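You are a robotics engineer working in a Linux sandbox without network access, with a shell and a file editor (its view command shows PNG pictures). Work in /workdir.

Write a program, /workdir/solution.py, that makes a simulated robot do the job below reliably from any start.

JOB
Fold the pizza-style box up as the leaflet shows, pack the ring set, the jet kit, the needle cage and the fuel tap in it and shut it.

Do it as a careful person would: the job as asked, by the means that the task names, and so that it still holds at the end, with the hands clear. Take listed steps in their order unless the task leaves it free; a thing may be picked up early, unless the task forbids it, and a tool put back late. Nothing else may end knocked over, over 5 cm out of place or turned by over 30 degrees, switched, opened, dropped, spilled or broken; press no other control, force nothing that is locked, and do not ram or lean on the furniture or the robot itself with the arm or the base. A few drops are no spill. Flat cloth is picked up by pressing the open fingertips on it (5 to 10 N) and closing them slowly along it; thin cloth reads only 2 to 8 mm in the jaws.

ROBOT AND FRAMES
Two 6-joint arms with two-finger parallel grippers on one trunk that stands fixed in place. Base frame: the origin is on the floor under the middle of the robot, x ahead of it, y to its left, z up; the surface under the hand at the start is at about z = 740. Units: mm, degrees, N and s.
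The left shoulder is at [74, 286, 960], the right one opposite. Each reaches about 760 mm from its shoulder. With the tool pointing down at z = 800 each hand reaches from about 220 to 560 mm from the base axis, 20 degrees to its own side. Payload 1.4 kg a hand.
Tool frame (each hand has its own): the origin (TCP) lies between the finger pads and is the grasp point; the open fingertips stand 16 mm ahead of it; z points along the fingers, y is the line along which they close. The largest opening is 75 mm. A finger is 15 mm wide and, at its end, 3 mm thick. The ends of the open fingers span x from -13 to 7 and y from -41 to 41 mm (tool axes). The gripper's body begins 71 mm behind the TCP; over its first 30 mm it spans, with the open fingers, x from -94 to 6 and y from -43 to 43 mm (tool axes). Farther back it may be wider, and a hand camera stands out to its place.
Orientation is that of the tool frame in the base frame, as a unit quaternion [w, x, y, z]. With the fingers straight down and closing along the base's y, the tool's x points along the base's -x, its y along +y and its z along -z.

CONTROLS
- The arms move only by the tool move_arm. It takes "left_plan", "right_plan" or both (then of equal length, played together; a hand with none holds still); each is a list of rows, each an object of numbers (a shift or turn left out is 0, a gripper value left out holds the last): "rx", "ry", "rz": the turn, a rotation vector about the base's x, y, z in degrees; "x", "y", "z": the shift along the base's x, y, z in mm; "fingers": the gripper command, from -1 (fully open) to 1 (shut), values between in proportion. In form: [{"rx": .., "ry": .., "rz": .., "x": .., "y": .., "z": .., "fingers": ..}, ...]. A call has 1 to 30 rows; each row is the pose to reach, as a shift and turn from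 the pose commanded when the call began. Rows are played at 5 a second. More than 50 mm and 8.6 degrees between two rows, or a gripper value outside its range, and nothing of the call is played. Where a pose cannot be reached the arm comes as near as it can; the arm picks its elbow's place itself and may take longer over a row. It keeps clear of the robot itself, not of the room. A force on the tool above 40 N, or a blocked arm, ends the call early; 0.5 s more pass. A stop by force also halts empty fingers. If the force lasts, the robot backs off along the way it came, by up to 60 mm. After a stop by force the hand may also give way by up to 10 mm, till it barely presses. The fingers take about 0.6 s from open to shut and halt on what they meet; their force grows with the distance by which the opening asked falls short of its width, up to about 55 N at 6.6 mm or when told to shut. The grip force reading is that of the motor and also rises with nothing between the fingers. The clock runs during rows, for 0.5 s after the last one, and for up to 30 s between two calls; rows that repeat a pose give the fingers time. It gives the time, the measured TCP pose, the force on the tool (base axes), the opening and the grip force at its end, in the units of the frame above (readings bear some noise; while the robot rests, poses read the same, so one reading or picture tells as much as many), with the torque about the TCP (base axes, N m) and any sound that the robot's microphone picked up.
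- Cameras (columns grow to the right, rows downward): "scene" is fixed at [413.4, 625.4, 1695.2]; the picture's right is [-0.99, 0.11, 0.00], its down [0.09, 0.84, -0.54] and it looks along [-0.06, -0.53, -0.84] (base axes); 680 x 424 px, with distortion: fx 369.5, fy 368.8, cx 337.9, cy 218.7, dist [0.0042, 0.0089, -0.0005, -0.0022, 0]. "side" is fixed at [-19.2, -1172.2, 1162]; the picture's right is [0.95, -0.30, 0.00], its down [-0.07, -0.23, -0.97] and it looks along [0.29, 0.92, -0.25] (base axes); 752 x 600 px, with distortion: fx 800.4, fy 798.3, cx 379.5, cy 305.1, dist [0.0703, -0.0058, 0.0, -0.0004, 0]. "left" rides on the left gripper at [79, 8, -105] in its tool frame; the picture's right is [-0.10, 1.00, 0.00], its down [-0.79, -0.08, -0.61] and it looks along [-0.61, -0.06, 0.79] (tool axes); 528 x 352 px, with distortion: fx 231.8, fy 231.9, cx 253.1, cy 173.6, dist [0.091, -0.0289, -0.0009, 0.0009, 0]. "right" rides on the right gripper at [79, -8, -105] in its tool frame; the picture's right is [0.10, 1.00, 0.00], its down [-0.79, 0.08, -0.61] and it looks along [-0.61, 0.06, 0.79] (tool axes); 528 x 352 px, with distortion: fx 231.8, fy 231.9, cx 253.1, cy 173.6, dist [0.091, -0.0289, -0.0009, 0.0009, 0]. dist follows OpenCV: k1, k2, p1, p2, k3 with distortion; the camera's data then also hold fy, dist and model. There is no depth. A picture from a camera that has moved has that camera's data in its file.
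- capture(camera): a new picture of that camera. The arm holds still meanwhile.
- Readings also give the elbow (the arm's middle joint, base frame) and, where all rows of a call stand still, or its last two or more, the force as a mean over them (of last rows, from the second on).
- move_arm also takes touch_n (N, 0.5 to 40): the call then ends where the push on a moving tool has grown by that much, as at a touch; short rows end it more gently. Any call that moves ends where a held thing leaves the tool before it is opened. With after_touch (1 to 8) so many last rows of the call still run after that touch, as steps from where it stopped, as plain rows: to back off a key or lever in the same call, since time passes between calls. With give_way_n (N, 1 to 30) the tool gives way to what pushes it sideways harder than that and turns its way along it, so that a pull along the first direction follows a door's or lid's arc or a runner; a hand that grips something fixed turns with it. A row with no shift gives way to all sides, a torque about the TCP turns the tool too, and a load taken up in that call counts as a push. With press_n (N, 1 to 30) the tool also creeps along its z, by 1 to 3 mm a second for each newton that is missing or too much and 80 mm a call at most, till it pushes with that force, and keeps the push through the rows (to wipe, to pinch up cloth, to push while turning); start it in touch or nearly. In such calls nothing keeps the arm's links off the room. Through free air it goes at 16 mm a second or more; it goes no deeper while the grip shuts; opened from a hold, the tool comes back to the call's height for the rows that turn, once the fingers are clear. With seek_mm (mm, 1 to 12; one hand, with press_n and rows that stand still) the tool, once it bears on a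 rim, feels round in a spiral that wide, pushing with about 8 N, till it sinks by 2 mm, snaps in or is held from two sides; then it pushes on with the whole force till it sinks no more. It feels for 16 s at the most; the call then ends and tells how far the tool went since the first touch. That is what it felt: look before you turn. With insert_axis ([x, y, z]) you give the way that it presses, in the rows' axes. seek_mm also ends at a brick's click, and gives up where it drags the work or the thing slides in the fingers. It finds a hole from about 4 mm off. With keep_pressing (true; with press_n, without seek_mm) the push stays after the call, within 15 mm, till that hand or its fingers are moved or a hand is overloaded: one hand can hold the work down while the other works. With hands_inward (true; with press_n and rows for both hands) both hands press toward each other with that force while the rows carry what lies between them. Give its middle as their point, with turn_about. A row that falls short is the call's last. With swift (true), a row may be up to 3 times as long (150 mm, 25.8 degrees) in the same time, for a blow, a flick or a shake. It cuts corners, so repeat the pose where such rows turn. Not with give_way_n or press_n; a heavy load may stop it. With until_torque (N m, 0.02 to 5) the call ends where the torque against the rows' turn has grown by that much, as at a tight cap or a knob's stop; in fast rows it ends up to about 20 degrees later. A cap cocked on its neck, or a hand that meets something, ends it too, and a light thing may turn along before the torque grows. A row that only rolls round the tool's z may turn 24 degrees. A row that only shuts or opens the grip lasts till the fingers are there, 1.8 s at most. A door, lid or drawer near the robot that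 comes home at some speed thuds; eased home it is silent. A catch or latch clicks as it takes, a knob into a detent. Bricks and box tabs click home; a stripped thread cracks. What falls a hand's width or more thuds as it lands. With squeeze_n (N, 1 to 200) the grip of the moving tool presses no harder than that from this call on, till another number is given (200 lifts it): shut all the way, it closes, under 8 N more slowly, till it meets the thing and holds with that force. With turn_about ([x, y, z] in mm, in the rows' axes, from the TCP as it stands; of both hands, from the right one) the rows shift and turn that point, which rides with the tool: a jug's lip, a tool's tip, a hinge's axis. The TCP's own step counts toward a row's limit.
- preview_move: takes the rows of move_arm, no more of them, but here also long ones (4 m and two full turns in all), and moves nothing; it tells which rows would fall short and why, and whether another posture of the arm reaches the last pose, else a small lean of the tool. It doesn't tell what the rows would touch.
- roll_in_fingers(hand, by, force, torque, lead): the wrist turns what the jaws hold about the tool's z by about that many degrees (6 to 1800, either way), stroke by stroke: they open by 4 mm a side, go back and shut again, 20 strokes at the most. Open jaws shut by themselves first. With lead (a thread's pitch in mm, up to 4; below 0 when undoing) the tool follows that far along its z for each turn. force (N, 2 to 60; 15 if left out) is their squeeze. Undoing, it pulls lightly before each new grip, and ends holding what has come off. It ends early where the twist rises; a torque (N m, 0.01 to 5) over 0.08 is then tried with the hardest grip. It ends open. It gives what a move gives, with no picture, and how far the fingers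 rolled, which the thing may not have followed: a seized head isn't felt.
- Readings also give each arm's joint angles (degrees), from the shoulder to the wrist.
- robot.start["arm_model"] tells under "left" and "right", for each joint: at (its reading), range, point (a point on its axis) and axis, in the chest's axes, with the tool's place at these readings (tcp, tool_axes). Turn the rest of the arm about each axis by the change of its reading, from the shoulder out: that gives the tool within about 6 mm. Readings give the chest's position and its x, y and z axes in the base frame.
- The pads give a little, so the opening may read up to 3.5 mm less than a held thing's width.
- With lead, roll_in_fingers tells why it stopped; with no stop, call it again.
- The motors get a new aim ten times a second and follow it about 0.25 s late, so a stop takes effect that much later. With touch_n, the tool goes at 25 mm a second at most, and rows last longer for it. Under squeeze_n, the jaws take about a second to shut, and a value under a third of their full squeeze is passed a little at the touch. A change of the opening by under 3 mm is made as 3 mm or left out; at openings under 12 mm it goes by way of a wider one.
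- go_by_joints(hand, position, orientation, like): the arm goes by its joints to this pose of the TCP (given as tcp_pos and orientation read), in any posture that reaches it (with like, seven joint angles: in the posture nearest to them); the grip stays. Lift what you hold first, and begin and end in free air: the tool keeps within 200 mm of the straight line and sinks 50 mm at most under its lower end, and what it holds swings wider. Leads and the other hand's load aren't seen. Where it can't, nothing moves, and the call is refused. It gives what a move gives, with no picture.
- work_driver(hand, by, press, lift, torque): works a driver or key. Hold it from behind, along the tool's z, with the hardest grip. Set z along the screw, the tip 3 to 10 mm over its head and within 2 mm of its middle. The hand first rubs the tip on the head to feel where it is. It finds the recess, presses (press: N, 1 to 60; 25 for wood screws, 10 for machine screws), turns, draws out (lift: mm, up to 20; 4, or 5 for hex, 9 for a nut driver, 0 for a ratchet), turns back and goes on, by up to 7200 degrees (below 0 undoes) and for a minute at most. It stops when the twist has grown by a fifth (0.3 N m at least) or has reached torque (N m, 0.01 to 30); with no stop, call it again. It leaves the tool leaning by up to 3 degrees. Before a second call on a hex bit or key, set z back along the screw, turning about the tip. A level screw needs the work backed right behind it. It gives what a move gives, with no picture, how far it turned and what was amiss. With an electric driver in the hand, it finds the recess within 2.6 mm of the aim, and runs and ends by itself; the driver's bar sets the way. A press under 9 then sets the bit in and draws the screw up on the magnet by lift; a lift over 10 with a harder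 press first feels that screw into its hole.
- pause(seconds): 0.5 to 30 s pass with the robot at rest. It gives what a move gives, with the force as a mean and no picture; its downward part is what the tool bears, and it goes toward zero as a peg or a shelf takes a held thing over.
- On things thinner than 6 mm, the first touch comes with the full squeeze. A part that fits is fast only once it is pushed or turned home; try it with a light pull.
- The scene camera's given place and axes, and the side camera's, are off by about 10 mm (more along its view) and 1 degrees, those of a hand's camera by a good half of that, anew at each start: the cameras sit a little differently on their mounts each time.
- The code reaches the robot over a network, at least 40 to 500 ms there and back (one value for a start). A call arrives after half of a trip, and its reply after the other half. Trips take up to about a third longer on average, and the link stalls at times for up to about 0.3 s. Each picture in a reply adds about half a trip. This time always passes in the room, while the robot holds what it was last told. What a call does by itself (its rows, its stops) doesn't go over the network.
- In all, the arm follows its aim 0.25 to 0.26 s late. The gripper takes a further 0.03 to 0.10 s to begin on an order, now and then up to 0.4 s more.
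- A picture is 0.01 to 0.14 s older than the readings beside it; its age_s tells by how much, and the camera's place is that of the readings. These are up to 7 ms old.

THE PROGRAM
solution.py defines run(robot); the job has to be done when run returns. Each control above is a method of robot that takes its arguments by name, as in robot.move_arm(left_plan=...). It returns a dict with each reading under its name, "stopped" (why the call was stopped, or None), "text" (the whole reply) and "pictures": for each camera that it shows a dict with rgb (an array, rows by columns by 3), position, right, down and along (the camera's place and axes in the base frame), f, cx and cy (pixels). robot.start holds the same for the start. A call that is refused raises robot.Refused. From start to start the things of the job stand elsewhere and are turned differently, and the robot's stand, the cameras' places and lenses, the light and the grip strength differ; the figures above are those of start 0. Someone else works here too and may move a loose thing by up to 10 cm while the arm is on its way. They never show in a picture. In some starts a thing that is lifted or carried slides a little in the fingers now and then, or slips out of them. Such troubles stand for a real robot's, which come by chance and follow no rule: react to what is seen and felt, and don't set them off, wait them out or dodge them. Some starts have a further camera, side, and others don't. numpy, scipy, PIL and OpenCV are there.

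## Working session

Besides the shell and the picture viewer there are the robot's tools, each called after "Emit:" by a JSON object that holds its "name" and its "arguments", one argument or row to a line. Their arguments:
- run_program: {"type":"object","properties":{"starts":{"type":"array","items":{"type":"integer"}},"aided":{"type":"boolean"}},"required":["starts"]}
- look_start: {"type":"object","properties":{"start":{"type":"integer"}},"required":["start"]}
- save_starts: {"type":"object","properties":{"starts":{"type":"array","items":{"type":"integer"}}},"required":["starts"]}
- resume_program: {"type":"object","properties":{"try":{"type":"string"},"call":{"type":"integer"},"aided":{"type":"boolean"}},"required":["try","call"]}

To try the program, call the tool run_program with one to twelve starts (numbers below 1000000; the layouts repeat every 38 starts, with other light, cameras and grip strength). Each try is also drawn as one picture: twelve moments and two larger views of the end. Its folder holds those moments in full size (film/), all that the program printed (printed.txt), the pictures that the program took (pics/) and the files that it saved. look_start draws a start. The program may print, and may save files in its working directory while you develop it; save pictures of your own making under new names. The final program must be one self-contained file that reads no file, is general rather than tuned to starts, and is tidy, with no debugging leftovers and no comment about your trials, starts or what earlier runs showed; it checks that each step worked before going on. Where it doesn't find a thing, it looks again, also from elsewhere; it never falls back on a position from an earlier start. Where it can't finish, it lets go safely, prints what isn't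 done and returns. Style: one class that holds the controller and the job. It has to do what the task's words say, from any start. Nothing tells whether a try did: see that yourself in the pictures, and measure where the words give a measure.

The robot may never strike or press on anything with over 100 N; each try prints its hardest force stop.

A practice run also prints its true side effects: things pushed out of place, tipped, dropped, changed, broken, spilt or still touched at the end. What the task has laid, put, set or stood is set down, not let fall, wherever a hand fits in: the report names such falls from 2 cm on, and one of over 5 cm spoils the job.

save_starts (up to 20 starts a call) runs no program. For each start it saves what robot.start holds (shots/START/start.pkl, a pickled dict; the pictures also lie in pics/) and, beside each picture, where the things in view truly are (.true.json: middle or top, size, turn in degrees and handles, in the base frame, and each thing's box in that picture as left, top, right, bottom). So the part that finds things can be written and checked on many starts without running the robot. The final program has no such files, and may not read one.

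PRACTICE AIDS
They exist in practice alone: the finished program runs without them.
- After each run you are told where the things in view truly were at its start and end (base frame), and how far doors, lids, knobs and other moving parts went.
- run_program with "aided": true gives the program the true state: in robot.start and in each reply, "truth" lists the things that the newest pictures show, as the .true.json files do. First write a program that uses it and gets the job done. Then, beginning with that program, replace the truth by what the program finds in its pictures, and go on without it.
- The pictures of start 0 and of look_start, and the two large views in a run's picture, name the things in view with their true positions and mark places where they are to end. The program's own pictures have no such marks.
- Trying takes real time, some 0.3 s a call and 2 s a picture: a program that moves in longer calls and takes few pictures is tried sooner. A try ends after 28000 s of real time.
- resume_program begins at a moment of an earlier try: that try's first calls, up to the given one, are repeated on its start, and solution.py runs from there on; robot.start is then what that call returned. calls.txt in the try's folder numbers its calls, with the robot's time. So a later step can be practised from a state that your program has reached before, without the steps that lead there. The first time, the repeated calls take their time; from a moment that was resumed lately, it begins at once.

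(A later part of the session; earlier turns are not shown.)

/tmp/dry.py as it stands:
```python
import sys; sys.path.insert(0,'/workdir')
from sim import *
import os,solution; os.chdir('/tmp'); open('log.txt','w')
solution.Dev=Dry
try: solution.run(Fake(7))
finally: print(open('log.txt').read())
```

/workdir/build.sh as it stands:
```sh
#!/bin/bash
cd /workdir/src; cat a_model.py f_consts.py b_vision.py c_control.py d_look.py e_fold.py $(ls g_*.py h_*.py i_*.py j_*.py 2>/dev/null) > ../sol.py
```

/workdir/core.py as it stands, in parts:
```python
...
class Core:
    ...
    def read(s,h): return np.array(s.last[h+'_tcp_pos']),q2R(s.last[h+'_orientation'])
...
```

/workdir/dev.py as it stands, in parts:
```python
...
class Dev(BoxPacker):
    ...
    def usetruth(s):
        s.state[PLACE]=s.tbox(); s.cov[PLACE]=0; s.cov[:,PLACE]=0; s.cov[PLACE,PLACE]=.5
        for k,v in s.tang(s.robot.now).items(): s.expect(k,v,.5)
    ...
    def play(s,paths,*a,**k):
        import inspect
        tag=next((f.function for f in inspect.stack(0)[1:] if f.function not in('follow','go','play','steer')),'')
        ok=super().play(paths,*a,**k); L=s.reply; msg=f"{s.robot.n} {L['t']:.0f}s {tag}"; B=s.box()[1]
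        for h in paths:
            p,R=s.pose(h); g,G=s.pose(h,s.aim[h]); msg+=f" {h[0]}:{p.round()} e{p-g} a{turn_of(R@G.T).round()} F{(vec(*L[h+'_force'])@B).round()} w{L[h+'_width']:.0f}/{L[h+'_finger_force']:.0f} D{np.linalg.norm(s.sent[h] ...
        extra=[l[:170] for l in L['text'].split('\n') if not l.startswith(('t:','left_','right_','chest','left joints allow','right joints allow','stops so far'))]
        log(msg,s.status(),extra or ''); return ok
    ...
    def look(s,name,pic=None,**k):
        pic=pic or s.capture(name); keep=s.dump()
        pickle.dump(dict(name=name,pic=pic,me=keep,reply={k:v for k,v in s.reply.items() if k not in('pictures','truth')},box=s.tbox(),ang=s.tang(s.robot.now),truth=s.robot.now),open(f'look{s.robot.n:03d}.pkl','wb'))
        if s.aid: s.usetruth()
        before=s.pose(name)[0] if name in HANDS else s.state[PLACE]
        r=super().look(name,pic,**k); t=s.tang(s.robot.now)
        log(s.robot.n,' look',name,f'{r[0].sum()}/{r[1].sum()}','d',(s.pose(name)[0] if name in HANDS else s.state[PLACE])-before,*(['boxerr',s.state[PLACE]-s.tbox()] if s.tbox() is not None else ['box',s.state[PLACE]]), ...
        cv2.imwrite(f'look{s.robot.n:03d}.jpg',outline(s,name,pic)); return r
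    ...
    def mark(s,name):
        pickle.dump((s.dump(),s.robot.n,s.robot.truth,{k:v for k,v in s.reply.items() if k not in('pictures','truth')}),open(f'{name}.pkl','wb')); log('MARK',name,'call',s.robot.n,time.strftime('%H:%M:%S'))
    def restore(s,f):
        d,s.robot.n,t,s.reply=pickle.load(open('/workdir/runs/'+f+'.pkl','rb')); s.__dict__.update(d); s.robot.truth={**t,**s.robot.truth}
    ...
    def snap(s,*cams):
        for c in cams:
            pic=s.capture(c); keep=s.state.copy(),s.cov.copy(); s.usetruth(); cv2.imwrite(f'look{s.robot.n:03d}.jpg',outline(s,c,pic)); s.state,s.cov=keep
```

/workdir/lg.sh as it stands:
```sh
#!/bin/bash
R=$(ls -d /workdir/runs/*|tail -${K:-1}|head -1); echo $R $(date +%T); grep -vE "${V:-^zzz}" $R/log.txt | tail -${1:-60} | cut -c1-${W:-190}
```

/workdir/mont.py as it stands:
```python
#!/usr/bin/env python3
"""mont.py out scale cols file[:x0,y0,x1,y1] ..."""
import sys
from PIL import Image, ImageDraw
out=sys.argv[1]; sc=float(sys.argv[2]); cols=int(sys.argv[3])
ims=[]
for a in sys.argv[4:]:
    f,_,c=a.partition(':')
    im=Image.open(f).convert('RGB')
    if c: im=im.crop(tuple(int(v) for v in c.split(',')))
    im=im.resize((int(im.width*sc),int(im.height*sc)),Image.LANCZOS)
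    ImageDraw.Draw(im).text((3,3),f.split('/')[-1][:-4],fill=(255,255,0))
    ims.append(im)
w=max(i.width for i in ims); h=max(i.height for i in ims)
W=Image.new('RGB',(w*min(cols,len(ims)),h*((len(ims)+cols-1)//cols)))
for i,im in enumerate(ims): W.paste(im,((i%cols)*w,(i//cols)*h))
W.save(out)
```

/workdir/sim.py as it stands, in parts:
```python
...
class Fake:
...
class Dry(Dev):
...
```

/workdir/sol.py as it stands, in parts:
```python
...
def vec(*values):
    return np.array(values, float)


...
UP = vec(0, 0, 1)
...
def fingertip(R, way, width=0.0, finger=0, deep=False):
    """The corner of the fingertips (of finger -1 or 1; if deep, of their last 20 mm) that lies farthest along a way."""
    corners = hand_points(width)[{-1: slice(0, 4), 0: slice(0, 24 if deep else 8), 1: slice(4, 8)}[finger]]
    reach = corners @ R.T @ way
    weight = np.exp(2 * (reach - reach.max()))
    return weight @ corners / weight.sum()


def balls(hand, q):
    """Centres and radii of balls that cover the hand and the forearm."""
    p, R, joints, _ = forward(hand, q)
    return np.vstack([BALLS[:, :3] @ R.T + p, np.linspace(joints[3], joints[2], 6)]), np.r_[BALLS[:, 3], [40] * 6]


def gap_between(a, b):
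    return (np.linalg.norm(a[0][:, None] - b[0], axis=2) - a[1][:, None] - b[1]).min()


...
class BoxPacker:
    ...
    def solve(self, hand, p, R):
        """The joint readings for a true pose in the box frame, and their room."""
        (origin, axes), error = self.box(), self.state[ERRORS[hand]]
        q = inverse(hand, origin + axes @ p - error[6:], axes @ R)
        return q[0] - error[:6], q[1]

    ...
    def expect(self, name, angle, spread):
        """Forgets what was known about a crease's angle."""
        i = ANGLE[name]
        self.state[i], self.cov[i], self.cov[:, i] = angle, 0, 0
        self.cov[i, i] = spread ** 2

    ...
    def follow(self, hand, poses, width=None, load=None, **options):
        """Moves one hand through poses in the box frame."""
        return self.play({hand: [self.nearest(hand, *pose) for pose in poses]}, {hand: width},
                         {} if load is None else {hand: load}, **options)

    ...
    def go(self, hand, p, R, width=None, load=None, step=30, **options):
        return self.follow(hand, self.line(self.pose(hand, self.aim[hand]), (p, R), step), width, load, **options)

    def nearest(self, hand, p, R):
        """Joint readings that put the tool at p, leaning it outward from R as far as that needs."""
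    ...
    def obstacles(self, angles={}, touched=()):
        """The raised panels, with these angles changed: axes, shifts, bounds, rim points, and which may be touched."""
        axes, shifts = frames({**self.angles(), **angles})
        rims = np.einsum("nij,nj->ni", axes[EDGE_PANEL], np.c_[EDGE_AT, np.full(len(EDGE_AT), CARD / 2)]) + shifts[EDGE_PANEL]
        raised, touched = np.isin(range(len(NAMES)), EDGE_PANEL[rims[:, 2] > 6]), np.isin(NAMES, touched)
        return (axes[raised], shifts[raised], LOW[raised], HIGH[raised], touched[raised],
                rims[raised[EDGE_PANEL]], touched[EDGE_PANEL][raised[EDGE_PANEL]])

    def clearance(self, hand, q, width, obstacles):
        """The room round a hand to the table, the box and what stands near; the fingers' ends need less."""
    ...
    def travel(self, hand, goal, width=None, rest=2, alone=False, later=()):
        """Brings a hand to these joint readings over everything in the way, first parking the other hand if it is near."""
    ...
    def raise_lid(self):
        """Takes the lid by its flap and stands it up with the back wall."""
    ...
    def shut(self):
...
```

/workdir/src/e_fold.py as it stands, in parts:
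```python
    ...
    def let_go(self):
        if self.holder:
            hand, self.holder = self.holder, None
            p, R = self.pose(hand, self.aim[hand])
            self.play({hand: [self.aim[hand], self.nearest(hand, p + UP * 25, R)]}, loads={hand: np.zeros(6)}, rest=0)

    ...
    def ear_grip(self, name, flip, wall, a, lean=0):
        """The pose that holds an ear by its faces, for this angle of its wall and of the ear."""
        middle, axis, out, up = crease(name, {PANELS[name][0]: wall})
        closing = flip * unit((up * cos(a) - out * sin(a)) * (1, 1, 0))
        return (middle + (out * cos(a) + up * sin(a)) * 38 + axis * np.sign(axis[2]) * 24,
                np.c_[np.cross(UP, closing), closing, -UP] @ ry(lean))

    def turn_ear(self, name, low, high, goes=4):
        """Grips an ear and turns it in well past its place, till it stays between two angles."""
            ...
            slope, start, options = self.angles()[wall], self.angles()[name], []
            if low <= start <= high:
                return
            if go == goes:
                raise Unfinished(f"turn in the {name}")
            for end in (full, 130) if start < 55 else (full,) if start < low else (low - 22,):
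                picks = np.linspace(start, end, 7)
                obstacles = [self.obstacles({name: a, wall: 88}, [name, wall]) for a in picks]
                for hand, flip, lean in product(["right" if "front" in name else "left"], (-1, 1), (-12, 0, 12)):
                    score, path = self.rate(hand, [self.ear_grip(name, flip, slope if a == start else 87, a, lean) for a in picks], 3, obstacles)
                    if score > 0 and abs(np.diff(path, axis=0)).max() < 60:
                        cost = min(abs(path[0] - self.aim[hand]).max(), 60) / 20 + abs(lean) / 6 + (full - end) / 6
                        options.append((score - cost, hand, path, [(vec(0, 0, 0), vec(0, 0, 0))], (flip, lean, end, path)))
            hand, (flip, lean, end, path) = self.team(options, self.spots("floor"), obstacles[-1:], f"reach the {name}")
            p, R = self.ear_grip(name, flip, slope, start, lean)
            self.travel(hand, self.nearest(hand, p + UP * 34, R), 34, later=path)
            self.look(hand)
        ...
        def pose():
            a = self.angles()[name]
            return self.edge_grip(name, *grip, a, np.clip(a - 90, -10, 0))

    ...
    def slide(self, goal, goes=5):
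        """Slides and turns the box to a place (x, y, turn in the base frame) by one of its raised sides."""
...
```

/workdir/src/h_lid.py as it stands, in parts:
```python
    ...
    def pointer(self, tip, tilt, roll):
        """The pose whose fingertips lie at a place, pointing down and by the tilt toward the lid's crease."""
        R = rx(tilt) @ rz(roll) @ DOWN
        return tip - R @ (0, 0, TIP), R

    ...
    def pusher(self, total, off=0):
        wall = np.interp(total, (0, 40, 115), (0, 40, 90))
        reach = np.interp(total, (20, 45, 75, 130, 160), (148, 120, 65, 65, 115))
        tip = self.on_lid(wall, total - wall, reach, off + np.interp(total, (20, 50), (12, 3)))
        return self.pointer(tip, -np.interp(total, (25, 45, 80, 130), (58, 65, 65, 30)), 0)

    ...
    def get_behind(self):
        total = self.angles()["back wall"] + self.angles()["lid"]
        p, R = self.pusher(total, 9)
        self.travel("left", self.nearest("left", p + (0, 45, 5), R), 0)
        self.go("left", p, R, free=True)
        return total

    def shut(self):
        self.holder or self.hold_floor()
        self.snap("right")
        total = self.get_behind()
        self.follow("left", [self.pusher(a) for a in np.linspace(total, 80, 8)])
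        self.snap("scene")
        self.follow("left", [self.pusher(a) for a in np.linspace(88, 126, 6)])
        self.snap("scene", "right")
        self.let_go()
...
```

```bash
cd /workdir && cat > /tmp/d2.py <<'E'
import sys; sys.path.insert(0,'/workdir')
from sim import *
import os; os.chdir('/tmp'); open('log.txt','w')
s=Dry(Fake(7)); s.restore('054_start7/wings')
for name in ('left back ear','right back ear'):
  for flip in (-1,1):
    path=[s.solve('left',*s.ear_grip(name,flip,88,a)) for a in np.linspace(0,165,8)]
    print(name,flip,[round(r) for q,r in path])
    if min(r for q,r in path[4:])<0: continue
    for y in (-60,-45,-30,-10):
      for x in (-40,0,40):
        out=[]
        for tilt in (10,20,30,40):
          best=None
          for roll in range(-90,91,30):
            R=rx(tilt)@rz(roll)@DOWN; tip=fingertip(R,-UP); p=vec(x,y,3)-R@tip
            q,room=s.solve('right',p,R)
            if room<2: continue
            c=s.clearance('right',q,0,s.obstacles())
            g=min(gap_between(balls('right',q),balls('left',k)) for k,r in path if r>0)
            if c>0 and (best is None or g>best[0]): best=(round(g),roll,round(c))
          out.append(best)
        print('  ',x,y,out)
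E
python3 /tmp/d2.py
```

```text
left back ear -1 [-6, 20, 43, 39, 36, 33, 33, 34]
   -40 -60 [(-59, 60, 1), (-68, 90, 2), None, None]
   0 -60 [(-32, 60, 1), (-50, 90, 2), None, None]
   40 -60 [(-2, 60, 1), (-23, 90, 2), None, None]
   -40 -45 [(-24, 0, 8), (-59, 60, 4), (-64, 90, 6), None]
   0 -45 [(-13, 0, 8), (-32, 60, 4), (-46, 90, 6), None]
   40 -45 [(-11, 60, 7), (-1, 60, 4), (-20, 90, 6), None]
   -40 -30 [(-31, -30, 3), (-22, 0, 11), (-25, 30, 1), (-59, 90, 6)]
   0 -30 [(-27, 0, 16), (-8, 0, 11), (-13, 30, 1), (-40, 90, 6)]
   40 -30 [(-17, 60, 7), (-11, 60, 9), (1, 60, 5), (-17, 90, 6)]
   -40 -10 [(-45, -30, 14), (-33, -30, 2), (-23, 0, 1), (-55, 60, 1)]
   0 -10 [(-39, 30, 17), (-25, 0, 11), (-12, 0, 1), (-32, 60, 1)]
   40 -10 [(-22, 60, 7), (-20, 60, 9), (-12, 60, 9), (-3, 60, 1)]
left back ear 1 [44, 44, 29, 5, -19, -43, -57, -33]
right back ear -1 [22, 22, 21, 21, 22, 22, 23, 14]
   -40 -60 [(-3, 90, 11), (1, 90, 2), None, None]
   0 -60 [(-26, 60, 1), (-23, 90, 2), None, None]
   40 -60 [(-43, 90, 11), (-30, 90, 2), None, None]
   -40 -45 [(3, 0, 8), (-5, 90, 16), (1, 90, 6), None]
   0 -45 [(-18, 0, 8), (-25, 60, 4), (-23, 90, 6), None]
   40 -45 [(-46, 90, 21), (-36, 90, 16), (-33, 90, 6), None]
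   -40 -30 [(11, -30, 3), (6, 0, 11), (-4, 90, 18), (4, 90, 6)]
   0 -30 [(-9, -30, 3), (-8, 0, 11), (-20, 30, 1), (-20, 90, 6)]
   40 -30 [(-42, 90, 21), (-45, 90, 19), (-33, 90, 18), (-31, 90, 6)]
   -40 -10 [(12, -60, 1), (17, -30, 2), (9, 0, 1), (-4, 90, 14)]
   0 -10 [(-25, -30, 14), (-3, -30, 2), (-1, 0, 1), (-26, 60, 1)]
   40 -10 [(-39, -60, 1), (-44, 90, 19), (-40, 90, 18), (-34, 90, 14)]
right back ear 1 [8, -18, -47, -49, -21, 6, 24, 17]
```

```bash
cd /workdir && sed -i 's/product(\["right" if "front" in name else "left"\], (-1, 1), (-12, 0, 12))/product(["right"], (-1, 1), (-12, 0, 12))/' src/e_fold.py && ./build.sh
cat > solution.py <<'E'
import sys; sys.path.insert(0,'/workdir')
from dev import *
def run(robot):
    s=Dev(robot); s.restore('054_start7/wings'); s.aid and s.usetruth()
    s.slide(vec(390,-80,22))
    for n in ('left back ear','right back ear'):
        s.turn_ear(n,86,100,3)
    s.slide(vec(395,30,5))
    s.mark('ears')
    s.raise_lid()
    s.mark('raised')
    s.shut()
E
python3 /tmp/dry.py | cut -c1-150 | head -42
```

```text
start 11:19:10
choose move the box 61 40.8 left left side 1
1 travel left 1 [-87. 49. 90.] [46. 30. 101. 50. 88. -36.] room 33 gap 305 clr 22
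3 take_wall left 4 [-87. 49. 55.] [46. 34. 104. 43. 88. -36.] room 34 gap 307 clr 15
6 slide left 9 [-124. -83. 54.] [58. 55. 65. 60. 88. -11.] room 16 gap 188 clr -3
8 slide left 3 [-88. 49. 109.] [58. 52. 59. 70. 88. -11.] room 12 gap 173 clr 12
strokes [0, 3]
choose reach the left back ear 3 30.4 right [-2. 233. 20.] 55 0
12 travel left 17 [-3. 232. 35.] [16. 23. 136. 13. 69. 56.] room 15 gap 193 clr 26
15 team left 10 [-3. 232. 19.] [16. 26. 136. 9. 69. 56.] room 39 gap 448 clr 10
18 travel right 11 [-50. 97. 84.] [48. 38. 89. 50. 87. 15.] room 28 gap 64 clr 18
20 turn_ear right 4 [-50. 97. 50.] [48. 41. 92. 44. 87. 15.] room 28 gap 55 clr 15
3
23 turn_ear right 12 [-79. 52. 50.] [38. 25. 121. 32. 87. 91.] room 27 gap 63 clr -3
26 turn_ear right 9 [-50. 87. 51.] [45. 39. 95. 42. 87. 28.] room 31 gap 66 clr 1
28 turn_ear right 6 [-51. 87. 105.] [45. 34. 90. 52. 87. 28.] room 28 gap 65 clr -1
strokes [0, 2]
choose reach the right back ear 2 32.5 right 46 0
30 travel right 4 [49. 101. 83.] [44. 47. 72. 49. 95. 40.] room 19 gap 61 clr 19
32 turn_ear right 4 [49. 101. 49.] [44. 50. 75. 43. 95. 40.] room 19 gap 46 clr 15
3
36 turn_ear right 13 [78. 53. 50.] [38. 53. 69. 49. 77. -57.] room 18 gap 49 clr -4
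38 turn_ear right 9 [49. 87. 50.] [42. 48. 78. 40. 91. 17.] room 19 gap 53 clr 0
41 turn_ear right 6 [48. 88. 105.] [42. 44. 72. 49. 91. 17.] room 19 gap 52 clr -3
choose move the box 93 39.4 right left side 1
42 let_go left 2 [-3. 232. 44.] [16. 21. 135. 15. 69. 56.] room 39 gap 64 clr 10
45 travel left 12 [96. 479. 190.] [-23. -5. 119. 53. 82. -23.] room 35 gap 49 clr 35
49 travel right 12 [-87. 26. 90.] [49. 20. 116. 41. 87. -63.] room 21 gap 278 clr 22
50 take_wall right 4 [-87. 26. 55.] [49. 25. 119. 33. 87. -63.] room 42 gap 332 clr 15
53 slide right 9 [-29. 152. 54.] [58. 49. 77. 51. 87. -36.] room 21 gap 198 clr -2
55 slide right 3 [-88. 27. 109.] [58. 45. 71. 61. 87. -36.] room 19 gap 184 clr 13
MARK ears
59 travel right 15 [-0. -47. 35.] [30. 47. 88. 33. 70. 27.] room 19 gap 192 clr 10
61 hold_floor right 10 [-0. -47. 19.] [30. 49. 89. 31. 70. 27.] room 27 gap 355 clr -2
left [1, -30, 0]
64 travel left 7 [-3. 320. 80.] [-17. 6. 140. 6. 73. -6.] room 35 gap 279 clr 16
66 take_wall left 4 [-3. 320. 45.] [-17. 14. 143. -4. 73. -6.] room 31 gap 276 clr 14
69 raise_lid left 12 [-3. 139. 240.] [40. 24. 83. 78. 137. 35.] room 10 gap 110 clr 4
72 raise_lid left 7 [-3. 280. 155.] [-2. -6. 131. 25. 91. 2.] room 20 gap 142 clr 71
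74 raise_lid left 5 [-31. 279. 202.] [-1. -15. 128. 39. 91. 3.] room 44 gap 250 clr 71
MARK raised
77 travel left 11 [-0. 325. 85.] [-32. 53. 85. 78. 37. -45.] room 1 gap 277 clr 20
```

Emit:
{"name": "resume_program", "arguments": {
  "try": "054_start7",
  "call": 281,
  "aided": true
}}

```text
start 7: the program ran to its end; ended at 865 s after 80 calls; force stops 0; side effects: po box lid is still touched; picture: runs/058_start7/film.png
truly, at the start (base frame, mm): pizza-style box middle [380.0, 66.0, 741.0], turned 10.0 degrees; ring set middle [274.0, -379.0, 749.0], turned 7.0 degrees; pizza-style box inside top [379.0, 67.0, 743.0], turned 10.0 degrees; jet kit middle [302.0, -273.0, 750.0], turned 102.0 degrees; needle cage middle [389.0, -245.0, 750.0], turned -100.0 degrees; fuel tap middle [463.0, -367.0, 750.0], turned -101.0 degrees; pizza-style box left side middle [270.0, 47.0, 741.0], turned to 0.0 degrees (shut 90.0, open 0.0); pizza-style box left front ear middle [289.0, -69.0, 741.0], turned to -0.0 degrees (shut 90.0, open 0.0); pizza-style box front wall middle [399.0, -49.0, 741.0], turned to -0.0 degrees (shut 90.0, open 0.0); pizza-style box wall top middle [403.0, -77.0, 741.0], turned to -0.0 degrees (shut 90.0, open 0.0); pizza-style box inner wall middle [408.0, -104.0, 741.0], turned to 0.0 degrees (shut 90.0, open 0.0); pizza-style box left back ear middle [251.0, 161.0, 741.0], turned to 0.0 degrees (shut 90.0, open 0.0); pizza-style box back wall middle [360.0, 180.0, 741.0], turned to -0.0 degrees (shut 90.0, open 0.0); pizza-style box right side middle [489.0, 84.0, 741.0], turned to 0.0 degrees (shut 90.0, open 0.0); pizza-style box right front ear middle [508.0, -32.0, 741.0], turned to -0.0 degrees (shut 90.0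, open 0.0); pizza-style box right back ear middle [470.0, 198.0, 741.0], turned to 0.0 degrees (shut 90.0, open 0.0)
truly, at the end (base frame, mm): pizza-style box middle [400.0, -146.0, 741.0], turned 0.0 degrees; ring set middle [274.0, -379.0, 749.0], turned 7.0 degrees; pizza-style box inside top [400.0, -144.0, 743.0], turned 0.0 degrees; jet kit middle [302.0, -273.0, 750.0], turned 102.0 degrees; needle cage middle [390.0, -262.0, 750.0], turned -90.0 degrees; fuel tap middle [463.0, -367.0, 750.0], turned -101.0 degrees; pizza-style box lid flap middle [400.0, 11.0, 962.0], turned to 63.0 degrees (shut 90.0, open 0.0); pizza-style box lid middle [400.0, -2.0, 866.0], turned to 12.3 degrees (shut 90.0, open 0.0); pizza-style box right lid wing middle [482.0, -19.0, 875.0], turned to 90.1 degrees (shut 90.0, open 0.0); pizza-style box left lid wing middle [317.0, -19.0, 875.0], turned to 86.9 degrees (shut 90.0, open 0.0); pizza-style box right back ear middle [459.0, -58.0, 766.0], turned to 90.3 degrees (shut 90.0, open 0.0); pizza-style box back wall middle [400.0, -42.0, 763.0], turned to 59.3 degrees (shut 90.0, open 0.0); pizza-style box right side middle [487.0, -146.0, 766.0], turned to 89.4 degrees (shut 90.0, open 0.0); pizza-style box left back ear middle [341.0, -57.0, 766.0], turned to 88.3 degrees (shut 90.0, open 0.0); pizza-style box left side middle [313.0, -146.0, 766.0], turned to 89.3 degrees (shut 90.0, open 0.0); pizza-style box wall top middle [400.0, -234.0, 791.0], turned to 90.0 degrees (shut 90.0, open 0.0)
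truly, parts that move: pizza-style box left side turns from 90 (shut) to 0 (open) degrees: 0 at the start, 0 to 90.4 on the way, 89.3 at the end; pizza-style box left front ear turns from 90 (shut) to 0 (open) degrees: -0 at the start, -0 to 89.6 on the way, 89.6 at the end; pizza-style box front wall turns from 90 (shut) to 0 (open) degrees: -0 at the start, -0 to 89.4 on the way, 89.4 at the end; pizza-style box wall top turns from 90 (shut) to 0 (open) degrees: -0 at the start, -0 to 90.2 on the way, 90 at the end; pizza-style box inner wall turns from 90 (shut) to 0 (open) degrees: 0 at the start, 0 to 89.2 on the way, 89.2 at the end; pizza-style box left back ear turns from 90 (shut) to 0 (open) degrees: 0 at the start, 0 to 163.9 on the way, 88.3 at the end; pizza-style box back wall turns from 90 (shut) to 0 (open) degrees: -0 at the start, -2.3 to 90.5 on the way, 59.3 at the end; pizza-style box right side turns from 90 (shut) to 0 (open) degrees: 0 at the start, 0 to 91.3 on the way, 89.4 at the end
```

```bash
cd /workdir && V="look|strokes|travel" W=200 ./lg.sh 58; ls runs/058_start7/*.jpg | tail -12 | xargs python3 mont.py v/m.png 0.36 4
```

```text
/workdir/runs/058_start7 11:26:28
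start 11:19:43
choose move the box 61 40.8 left left side 1
284 711s take_wall l:[-86 48 56] e[0.4 -1.4 0.9] a[0 0 0] F[1 0 2] w34/0 D11 | 401 32 8
286 716s slide l:[-121 -83 57] e[0.6 0.1 1.6] a[0 0 -1] F[-3 10 3] w2/30 D15 | 392 -81 21
288 719s slide l:[-84 48 115] e[2 0.1 2.8] a[0 0 0] F[0 2 -2] w30/0 D14 | 392 -81 21
choose reach the left back ear 3 31.1 right [-2. 233. 20.] 55 0
291 730s team l:[-3 238 14] e[-0.9 5.9 -5.7] a[1 0 0] F[2 1 17] w0/43 D42 | 392 -81 21
294 736s turn_ear r:[-46 98 54] e[2.8 1.9 3.5] a[0 -1 0] F[0 1 3] w34/0 D12 | 392 -81 21
2.0
296 742s turn_ear r:[-75 48 54] e[3.2 -3.2 3.4] a[0 -1 0] F[5 2 0] w2/31 D3 | 392 -82 21 LBE=164
297 745s turn_ear r:[-47 86 54] e[2.6 0.2 2.8] a[0 -1 0] F[-8 -3 1] w2/31 D9 | 392 -82 21 LBE=94
298 748s turn_ear r:[-45 84 111] e[1.6 -1.5 2 ] a[0 0 0] F[-1 0 -3] w26/0 D13 | 392 -82 21 LBE=88
choose reach the right back ear 2 33.3 right 48 0
302 755s turn_ear r:[51 101 50] e[1.8 0.2 0.9] a[0 0 0] F[1 -1 3] w34/0 D15 | 392 -82 21
2.0
304 762s turn_ear r:[73 54 52] e[-4.9 2.8 0.8] a[0 1 -2] F[-12 0 0] w2/31 D10 | 392 -82 21 RBE=161 BW=-2 LID=2
305 765s turn_ear r:[50 86 51] e[1 0.1 0.4] a[0 0 1] F[-9 -4 0] w2/30 D7 | 392 -82 21 RS=90 RBE=94 BW=-1
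306 768s turn_ear r:[53 85 110] e[2.6 -0.8 3.2] a[0 0 -1] F[-1 -2 -3] w26/0 D15 | 392 -82 21 RBE=86
choose reach the right back ear 2 35.0 right 52 0
310 775s turn_ear r:[48 91 51] e[-0.5 -0.1 0.2] a[0 0 0] F[1 0 3] w34/0 D14 | 392 -82 21
2.0
312 780s turn_ear r:[74 53 50] e[-4.8 1.5 -0.7] a[0 1 -2] F[-13 -2 -1] w2/31 D8 | 392 -82 21 RBE=162 LID=0
313 783s turn_ear r:[48 85 51] e[-1.3 -0.5 -0.6] a[0 0 1] F[-11 -4 0] w2/30 D6 | 392 -82 21 RBE=95
314 786s turn_ear r:[51 85 109] e[3 -0.4 3.1] a[0 -1 0] F[-2 -1 -4] w26/0 D14 | 392 -82 21 RBE=91
choose move the box 92 39.4 right left side 1
316 788s let_go l:[6 228 47] e[8.6 -5.2 2.5] a[-1 -1 0] F[0 0 -2] w0/43 D9 | 392 -82 21
320 797s take_wall r:[-88 25 56] e[-0.4 -1 0.3] a[0 0 0] F[-1 0 3] w34/0 D9 | 392 -82 21
322 802s slide r:[-35 150 54] e[0.1 -1.6 -0.7] a[0 0 1] F[-6 -5 2] w2/30 D12 | 398 31 6
324 806s slide r:[-87 28 111] e[1.2 2.3 2.3] a[0 0 0] F[-1 -1 -3] w30/0 D13 | 398 31 6
MARK ears call 325 11:23:05
327 813s hold_floor r:[-4 -53 10] e[-4.5 -4.2 -8.9] a[-1 1 0] F[-1 0 17] w0/42 D64 | 398 31 6
left [1, -30, 0]
330 818s take_wall l:[-3 323 45] e[-0.5 1.3 0 ] a[0 0 0] F[-6 0 2] w34/0 D10 | 398 31 6
332 825s raise_lid l:[1 140 240] e[3.7 0 -0.7] a[0 -1 0] F[-3 9 -3] w2/30 D3 | 399 32 5 LS=89 LID=12 FL=61
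334 828s raise_lid l:[-6 282 156] e[-3.3 0.7 0.3] a[0 1 1] F[6 -2 1] w2/30 D6 | 396 33 7 LID=1
335 830s raise_lid l:[-31 282 206] e[1.6 1.3 1.6] a[0 0 0] F[0 2 -4] w30/0 D8 | 396 33 7 BW=18 FL=62
MARK raised call 336 11:23:56
339 836s get_behind l:[0 298 46] e[0.2 -2.4 -0.3] a[0 0 -1] F[4 4 -3] w0/45 D7 | 396 33 7
340 839s shut l:[0 144 113] e[-0.4 2.6 -3.8] a[1 0 0] F[6 5 -3] w0/44 D12 | 396 33 7 BW=65 LID=8
342 842s shut l:[2 66 125] e[2.4 0.1 5.6] a[-1 0 0] F[-8 3 1] w0/44 D10 | 396 33 7 BW=90 LID=26
345 844s let_go r:[6 -50 45] e[3.8 1 0.7] a[1 -1 0] F[0 0 -3] w0/42 D15 | 397 -76 3 BW=57 LID=11
346 845s shut r:[12 -57 98] e[6.4 2.4 3.3] a[1 -2 0] F[-1 0 -2] w0/42 D13 | 397 -76 3
347 848s shut r:[-1 -150 94] e[-1 -2.6 -1.3] a[0 0 0] F[0 0 2] w0/43 D9 | 397 -78 3
349 850s shut l:[0 49 120] e[-0.5 0.1 0.6] a[0 0 0] F[-8 3 1] w0/45 D5 | 398 -98 2
350 851s shut l:[-1 -6 106] e[-1.5 1.3 -0.5] a[0 0 0] F[-8 5 0] w0/44 D10 | 399 -134 1 BW=59
MARK tuck call 351 11:24:47
352 854s shut r:[-1 -86 91] e[-1 -0.4 0.3] a[0 0 0] F[1 -2 3] w0/43 D12 | 399 -135 1
354 856s shut l:[1 -11 88] e[1 2.2 0 ] a[0 0 0] F[1 1 3] w0/44 D13 r:[-1 -91 72] e[-0.7 -1 -0.7] a[0 0 1] F[-1 1 3] w0/42 D8 | 400 -137 0
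355 858s shut r:[2 -149 106] e[1.7 -1.5 0.4] a[0 -1 0] F[-1 1 -3] w0/43 D14 | 400 -138 0
357 860s shut l:[1 -14 68] e[1.3 1.5 -0.8] a[0 0 0] F[1 1 2] w0/45 D12 | 400 -140 0 BW=55
359 864s shut l:[0 -14 173] e[0.5 1.4 3.6] a[0 0 0] F[1 1 -2] w0/44 D11 | 400 -146 0 BW=59
```

View /workdir/v/m.png

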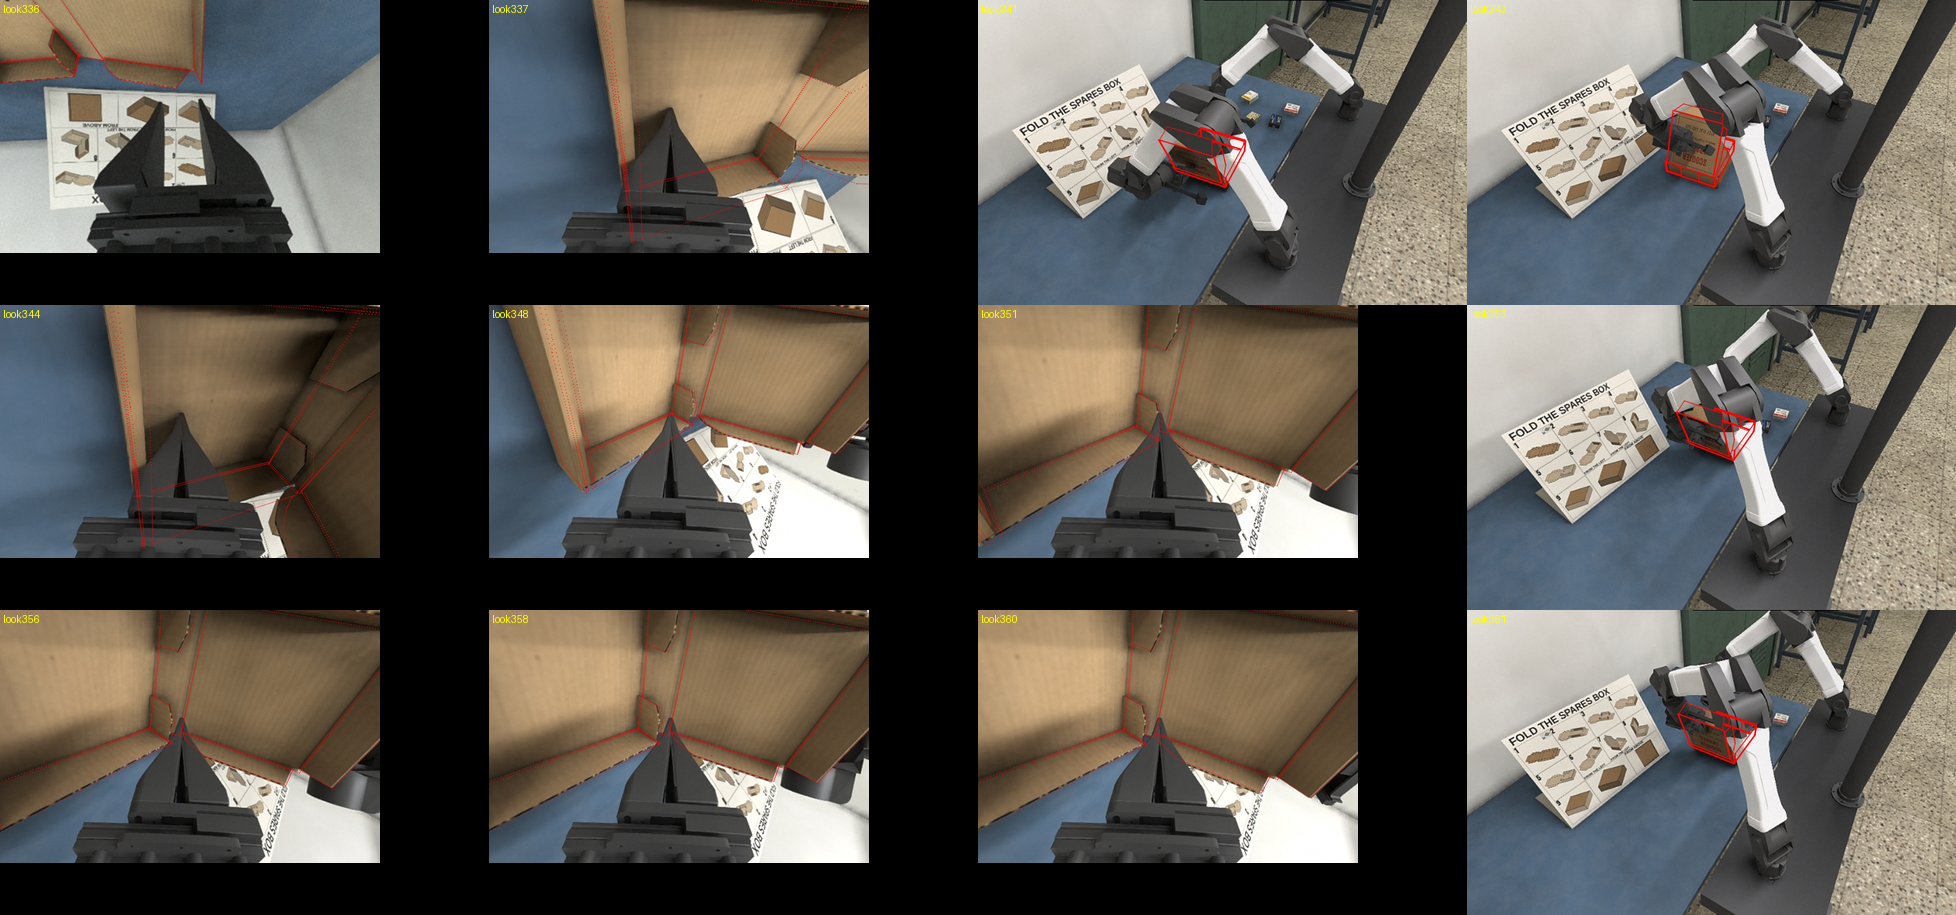

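```bash
cd /workdir
python3 - <<'E'
p='src/h_lid.py'; s=open(p).read()
a=s.index('    def shut(')
s=s[:a]+'''    def stand_lid(self):
        total = self.get_behind()
        self.follow("left", [self.pusher(a) for a in np.linspace(total, 116, 14)])
        self.follow("left", [self.pusher(a) for a in np.linspace(110, 45, 9)] + [self.pusher(40, 15)], free=True)
        self.expect("back wall", 38, 8)
        self.expect("lid", 3, 5)
        self.look("right")
        self.let_go()
        p, R = self.pose("right")
        self.follow("right", [(p + UP * 25, R), (p + (0, -10, 50), R)], rest=0)

    def shut(self):
        self.holder = "left"
        self.travel("right", self.nearest("right", *self.pointer(vec(0, -115, 45), 50, 0)))
        self.look("right")
        self.go("right", *self.pointer(vec(0, -97, 36), 50, 0), free=True)
        self.follow("left", [self.pusher(a) for a in np.linspace(45, 122, 11)])
        for part in ((128, 134), (140, 146), (151, 156, 161)):
            self.follow("left", [self.pusher(a) for a in part])
            self.snap("right")
        self.mark("tuck")
        self.follow("right", [self.pointer(vec(0, y, z), 50, 0) for y, z in ((-105, 40), (-115, 58), (-112, 78), (-100, 80), (-87, 80), (-73, 80))])
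        self.snap("right")
        steps = [(164, 74), (167, 67), (170.5, 62)]
        self.play({"left": [self.nearest("left", *self.pusher(a)) for a, _ in steps],
                   "right": [self.nearest("right", *self.pointer(vec(0, -74 - (a - 164) / 2, z), 50, 0)) for a, z in steps]})
        self.go("right", *self.pointer(vec(0, -135, 95), 50, 0))
        self.snap("right")
        self.follow("left", [self.pusher(a) for a in (174, 177, 180, 182, 184)])
        self.snap("right")
        p, R = self.pusher(180)
        self.follow("left", [(p + UP * z, R) for z in (5, 15, 30, 60, 100)], load=np.zeros(6), rest=5)
        self.snap("right", "scene")
'''
open(p,'w').write(s)
E
./build.sh
cat > solution.py <<'E'
import sys; sys.path.insert(0,'/workdir')
from dev import *
def run(robot):
    s=Dev(robot); s.restore('058_start7/raised'); s.aid and s.usetruth()
    s.stand_lid()
    s.mark('stood')
    s.shut()
E
python3 /tmp/dry.py | cut -c1-150 | head -42
```

```text
start 11:27:19
3 travel left 11 [-0. 346. 51.] [-36. 58. 85. 75. 39. -46.] room 3 gap 280 clr 13
5 get_behind left 2 [-0. 301. 46.] [-30. 54. 94. 64. 36. -38.] room 19 gap 301 clr 3
9 stand_lid left 14 [1. 79. 123.] [11. 26. 109. 30. 50. 23.] room 21 gap 85 clr -14
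12 stand_lid left 10 [-0. 255. 103.] [-24. 45. 98. 66. 29. -34.] room 21 gap 95 clr -4
13 let_go right 2 [3. -52. 45.] [30. 47. 85. 36. 69. 26.] room 26 gap 254 clr -4
14 stand_lid right 2 [4. -63. 95.] [29. 41. 83. 44. 69. 25.] room 25 gap 256 clr 31
MARK stood
16 travel right 5 [1. -129. 56.] [11. 45. 99. 26. 38. 8.] room 26 gap 291 clr 14
17 shut right 1 [1. -111. 47.] [14. 46. 100. 22. 38. 12.] room 33 gap 344 clr 2
21 shut left 11 [1. 71. 121.] [13. 27. 107. 33. 55. 24.] room 21 gap 156 clr -34
22 shut left 2 [1. 54. 119.] [18. 28. 102. 36. 61. 28.] room 34 gap 133 clr 42
23 shut left 2 [1. 27. 119.] [21. 31. 99. 36. 62. 31.] room 33 gap 109 clr 56
25 shut left 3 [1. -7. 106.] [25. 35. 96. 33. 63. 36.] room 31 gap 73 clr 56
MARK tuck
27 shut right 6 [1. -87. 91.] [17. 40. 99. 25. 39. 17.] room 32 gap 38 clr 10
29 shut left 3 [1. -12. 87.] [26. 37. 96. 29. 63. 36.] room 31 gap 32 clr 51
29 shut right 3 [1. -91. 73.] [17. 43. 100. 23. 38. 16.] room 33 gap 32 clr 9
30 shut right 3 [1. -149. 106.] [9. 39. 96. 38. 37. 4.] room 31 gap 55 clr 16
32 shut left 5 [1. -14. 60.] [26. 41. 97. 25. 63. 37.] room 31 gap 92 clr 35
35 shut left 5 [1. -14. 168.] [26. 31. 87. 45. 63. 37.] room 27 gap 91 clr 44
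```

Emit:
{"name": "resume_program", "arguments": {
  "try": "058_start7",
  "call": 336,
  "aided": true
}}

```text
start 7: the program ran to its end; ended at 872 s after 27 calls; force stops 0; side effects: po box lid is still touched; picture: runs/059_start7/film.png
truly, at the start (base frame, mm): pizza-style box middle [380.0, 66.0, 741.0], turned 10.0 degrees; ring set middle [274.0, -379.0, 749.0], turned 7.0 degrees; pizza-style box inside top [379.0, 67.0, 743.0], turned 10.0 degrees; jet kit middle [302.0, -273.0, 750.0], turned 102.0 degrees; needle cage middle [389.0, -245.0, 750.0], turned -100.0 degrees; fuel tap middle [463.0, -367.0, 750.0], turned -101.0 degrees; pizza-style box left side middle [270.0, 47.0, 741.0], turned to 0.0 degrees (shut 90.0, open 0.0); pizza-style box left front ear middle [289.0, -69.0, 741.0], turned to -0.0 degrees (shut 90.0, open 0.0); pizza-style box front wall middle [399.0, -49.0, 741.0], turned to -0.0 degrees (shut 90.0, open 0.0); pizza-style box wall top middle [403.0, -77.0, 741.0], turned to -0.0 degrees (shut 90.0, open 0.0); pizza-style box inner wall middle [408.0, -104.0, 741.0], turned to 0.0 degrees (shut 90.0, open 0.0); pizza-style box left back ear middle [251.0, 161.0, 741.0], turned to 0.0 degrees (shut 90.0, open 0.0); pizza-style box back wall middle [360.0, 180.0, 741.0], turned to -0.0 degrees (shut 90.0, open 0.0); pizza-style box right side middle [489.0, 84.0, 741.0], turned to 0.0 degrees (shut 90.0, open 0.0); pizza-style box right front ear middle [508.0, -32.0, 741.0], turned to -0.0 degrees (shut 90.0, open 0.0); pizza-style box right back ear middle [470.0, 198.0, 741.0], turned to 0.0 degrees (shut 90.0, open 0.0)
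truly, at the end (base frame, mm): pizza-style box middle [403.0, 7.0, 741.0], turned 6.0 degrees; ring set middle [274.0, -379.0, 749.0], turned 7.0 degrees; pizza-style box inside top [403.0, 8.0, 743.0], turned 6.0 degrees; jet kit middle [302.0, -273.0, 750.0], turned 102.0 degrees; needle cage middle [389.0, -246.0, 750.0], turned -99.0 degrees; fuel tap middle [463.0, -367.0, 750.0], turned -101.0 degrees; pizza-style box lid flap middle [406.0, -20.0, 915.0], turned to 62.4 degrees (shut 90.0, open 0.0); pizza-style box wall top middle [412.0, -81.0, 791.0], turned to 89.6 degrees (shut 90.0, open 0.0); pizza-style box lid middle [398.0, 55.0, 854.0], turned to 57.5 degrees (shut 90.0, open 0.0); pizza-style box front wall middle [412.0, -85.0, 766.0], turned to 89.4 degrees (shut 90.0, open 0.0); pizza-style box inner wall middle [411.0, -78.0, 766.0], turned to 89.6 degrees (shut 90.0, open 0.0); pizza-style box right lid wing middle [481.0, 47.0, 844.0], turned to 90.1 degrees (shut 90.0, open 0.0); pizza-style box left lid wing middle [317.0, 31.0, 844.0], turned to 87.1 degrees (shut 90.0, open 0.0); pizza-style box left side middle [317.0, -2.0, 766.0], turned to 89.3 degrees (shut 90.0, open 0.0); pizza-style box right side middle [489.0, 15.0, 766.0], turned to 89.4 degrees (shut 90.0, open 0.0); pizza-style box back wall middle [393.0, 105.0, 765.0], turned to 73.3 degrees (shut 90.0, open 0.0)
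truly, parts that move: pizza-style box left side turns from 90 (shut) to 0 (open) degrees: 0 at the start, 0 to 90.4 on the way, 89.3 at the end; pizza-style box left front ear turns from 90 (shut) to 0 (open) degrees: -0 at the start, -0 to 89.6 on the way, 89.6 at the end; pizza-style box front wall turns from 90 (shut) to 0 (open) degrees: -0 at the start, -0 to 89.4 on the way, 89.4 at the end; pizza-style box wall top turns from 90 (shut) to 0 (open) degrees: -0 at the start, -0 to 90.2 on the way, 89.6 at the end; pizza-style box inner wall turns from 90 (shut) to 0 (open) degrees: 0 at the start, 0 to 89.6 on the way, 89.6 at the end; pizza-style box left back ear turns from 90 (shut) to 0 (open) degrees: 0 at the start, 0 to 163.9 on the way, 90.3 at the end; pizza-style box back wall turns from 90 (shut) to 0 (open) degrees: -0 at the start, -2.3 to 90.5 on the way, 73.3 at the end; pizza-style box right side turns from 90 (shut) to 0 (open) degrees: 0 at the start, 0 to 91.3 on the way, 89.4 at the end
```

```bash
cd /workdir && W=200 ./lg.sh 58; ls runs/059_start7/*.jpg | tail -12 | xargs python3 mont.py v/m.png 0.4 4
```

```text
/workdir/runs/059_start7 11:34:26
start 11:31:44
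337 834s travel l:[-1 346 50] e[-0.7 0.5 -1.9] a[0 0 0] F[-4 -5 2] w0/44 D8 | 396 33 7 LID=-1
338 836s get_behind l:[-1 298 46] e[-0.6 -2.3 -0.3] a[0 0 -1] F[6 4 -4] w0/45 D7 | 396 33 7
339 840s stand_lid l:[0 80 123] e[0.2 2.2 -0.8] a[0 0 0] F[-7 4 1] w0/44 D5 | 396 33 7 BW=90 LID=16
340 842s stand_lid l:[1 257 104] e[1 2.5 -0.2] a[0 0 0] F[-6 -4 2] w0/44 D4 | 396 33 7 LID=2
341 look right 36/62 d [6.5 4.1 5.8] boxerr [-0.1 -0.1 -0.1] | 396 33 7
342 845s let_go r:[12 -45 51] e[3.8 1.2 1.2] a[1 -1 0] F[-1 -1 -2] w0/43 D15 | 396 33 7
343 846s stand_lid r:[17 -53 105] e[5.7 2 3.1] a[1 -2 0] F[-1 1 -4] w0/42 D13 | 396 33 7
MARK stood call 343 11:32:14
344 848s travel r:[-1 -130 53] e[-1.2 -2.9 -2.7] a[-1 0 0] F[0 1 2] w0/43 D6 | 396 33 7 BW=33
345 look right 71/107 d [-2.7 1.4 -0.4] boxerr [0. -0.1 0. ] | 396 33 7
346 850s shut r:[-1 -109 46] e[-0.6 1 -0.3] a[0 0 0] F[-6 0 2] w0/42 D6 | 396 33 7
347 853s shut l:[0 74 121] e[0.3 3.7 -0.4] a[1 0 0] F[-7 4 0] w0/44 D6 | 396 31 6 LBE=90 BW=90 LID=19
348 855s shut l:[1 60 117] e[1 6.8 -2.1] a[1 0 0] F[-7 6 0] w0/44 D8 | 396 31 6 LID=31
350 857s shut l:[-1 33 117] e[-0.7 7 -2.4] a[1 0 0] F[-8 5 1] w0/44 D14 | 396 30 6 LID=47
352 859s shut l:[0 -4 105] e[-0.4 3.1 -1 ] a[1 1 0] F[-8 5 1] w0/45 D11 | 396 30 6 LID=66
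MARK tuck call 353 11:32:43
354 862s shut r:[1 -96 86] e[1.1 -10.2 -4.1] a[-2 0 -1] F[6 -4 -1] w0/42 D16 | 399 27 6 FL=84
356 864s shut l:[2 -12 96] e[2.1 1.1 8.5] a[0 0 0] F[1 2 7] w0/44 D21 r:[2 -96 65] e[1.5 -6.5 -7.8] a[-2 -1 0] F[1 0 1] w0/42 D6 | 399 26 6 LID=71 FL=88
357 865s shut r:[1 -151 105] e[1 -3.1 -0.3] a[0 -1 0] F[-1 2 -4] w0/43 D15 | 400 23 6 LID=74 FL=64
359 868s shut l:[2 -19 72] e[2.3 -3.9 10.9] a[-1 0 0] F[1 3 7] w0/44 D24 | 400 23 6 LID=85 FL=48
361 871s shut l:[2 -13 174] e[2 2.1 5.3] a[0 0 0] F[-2 -1 -4] w0/44 D9 | 403 7 6 BW=73 LID=58 FL=62
```

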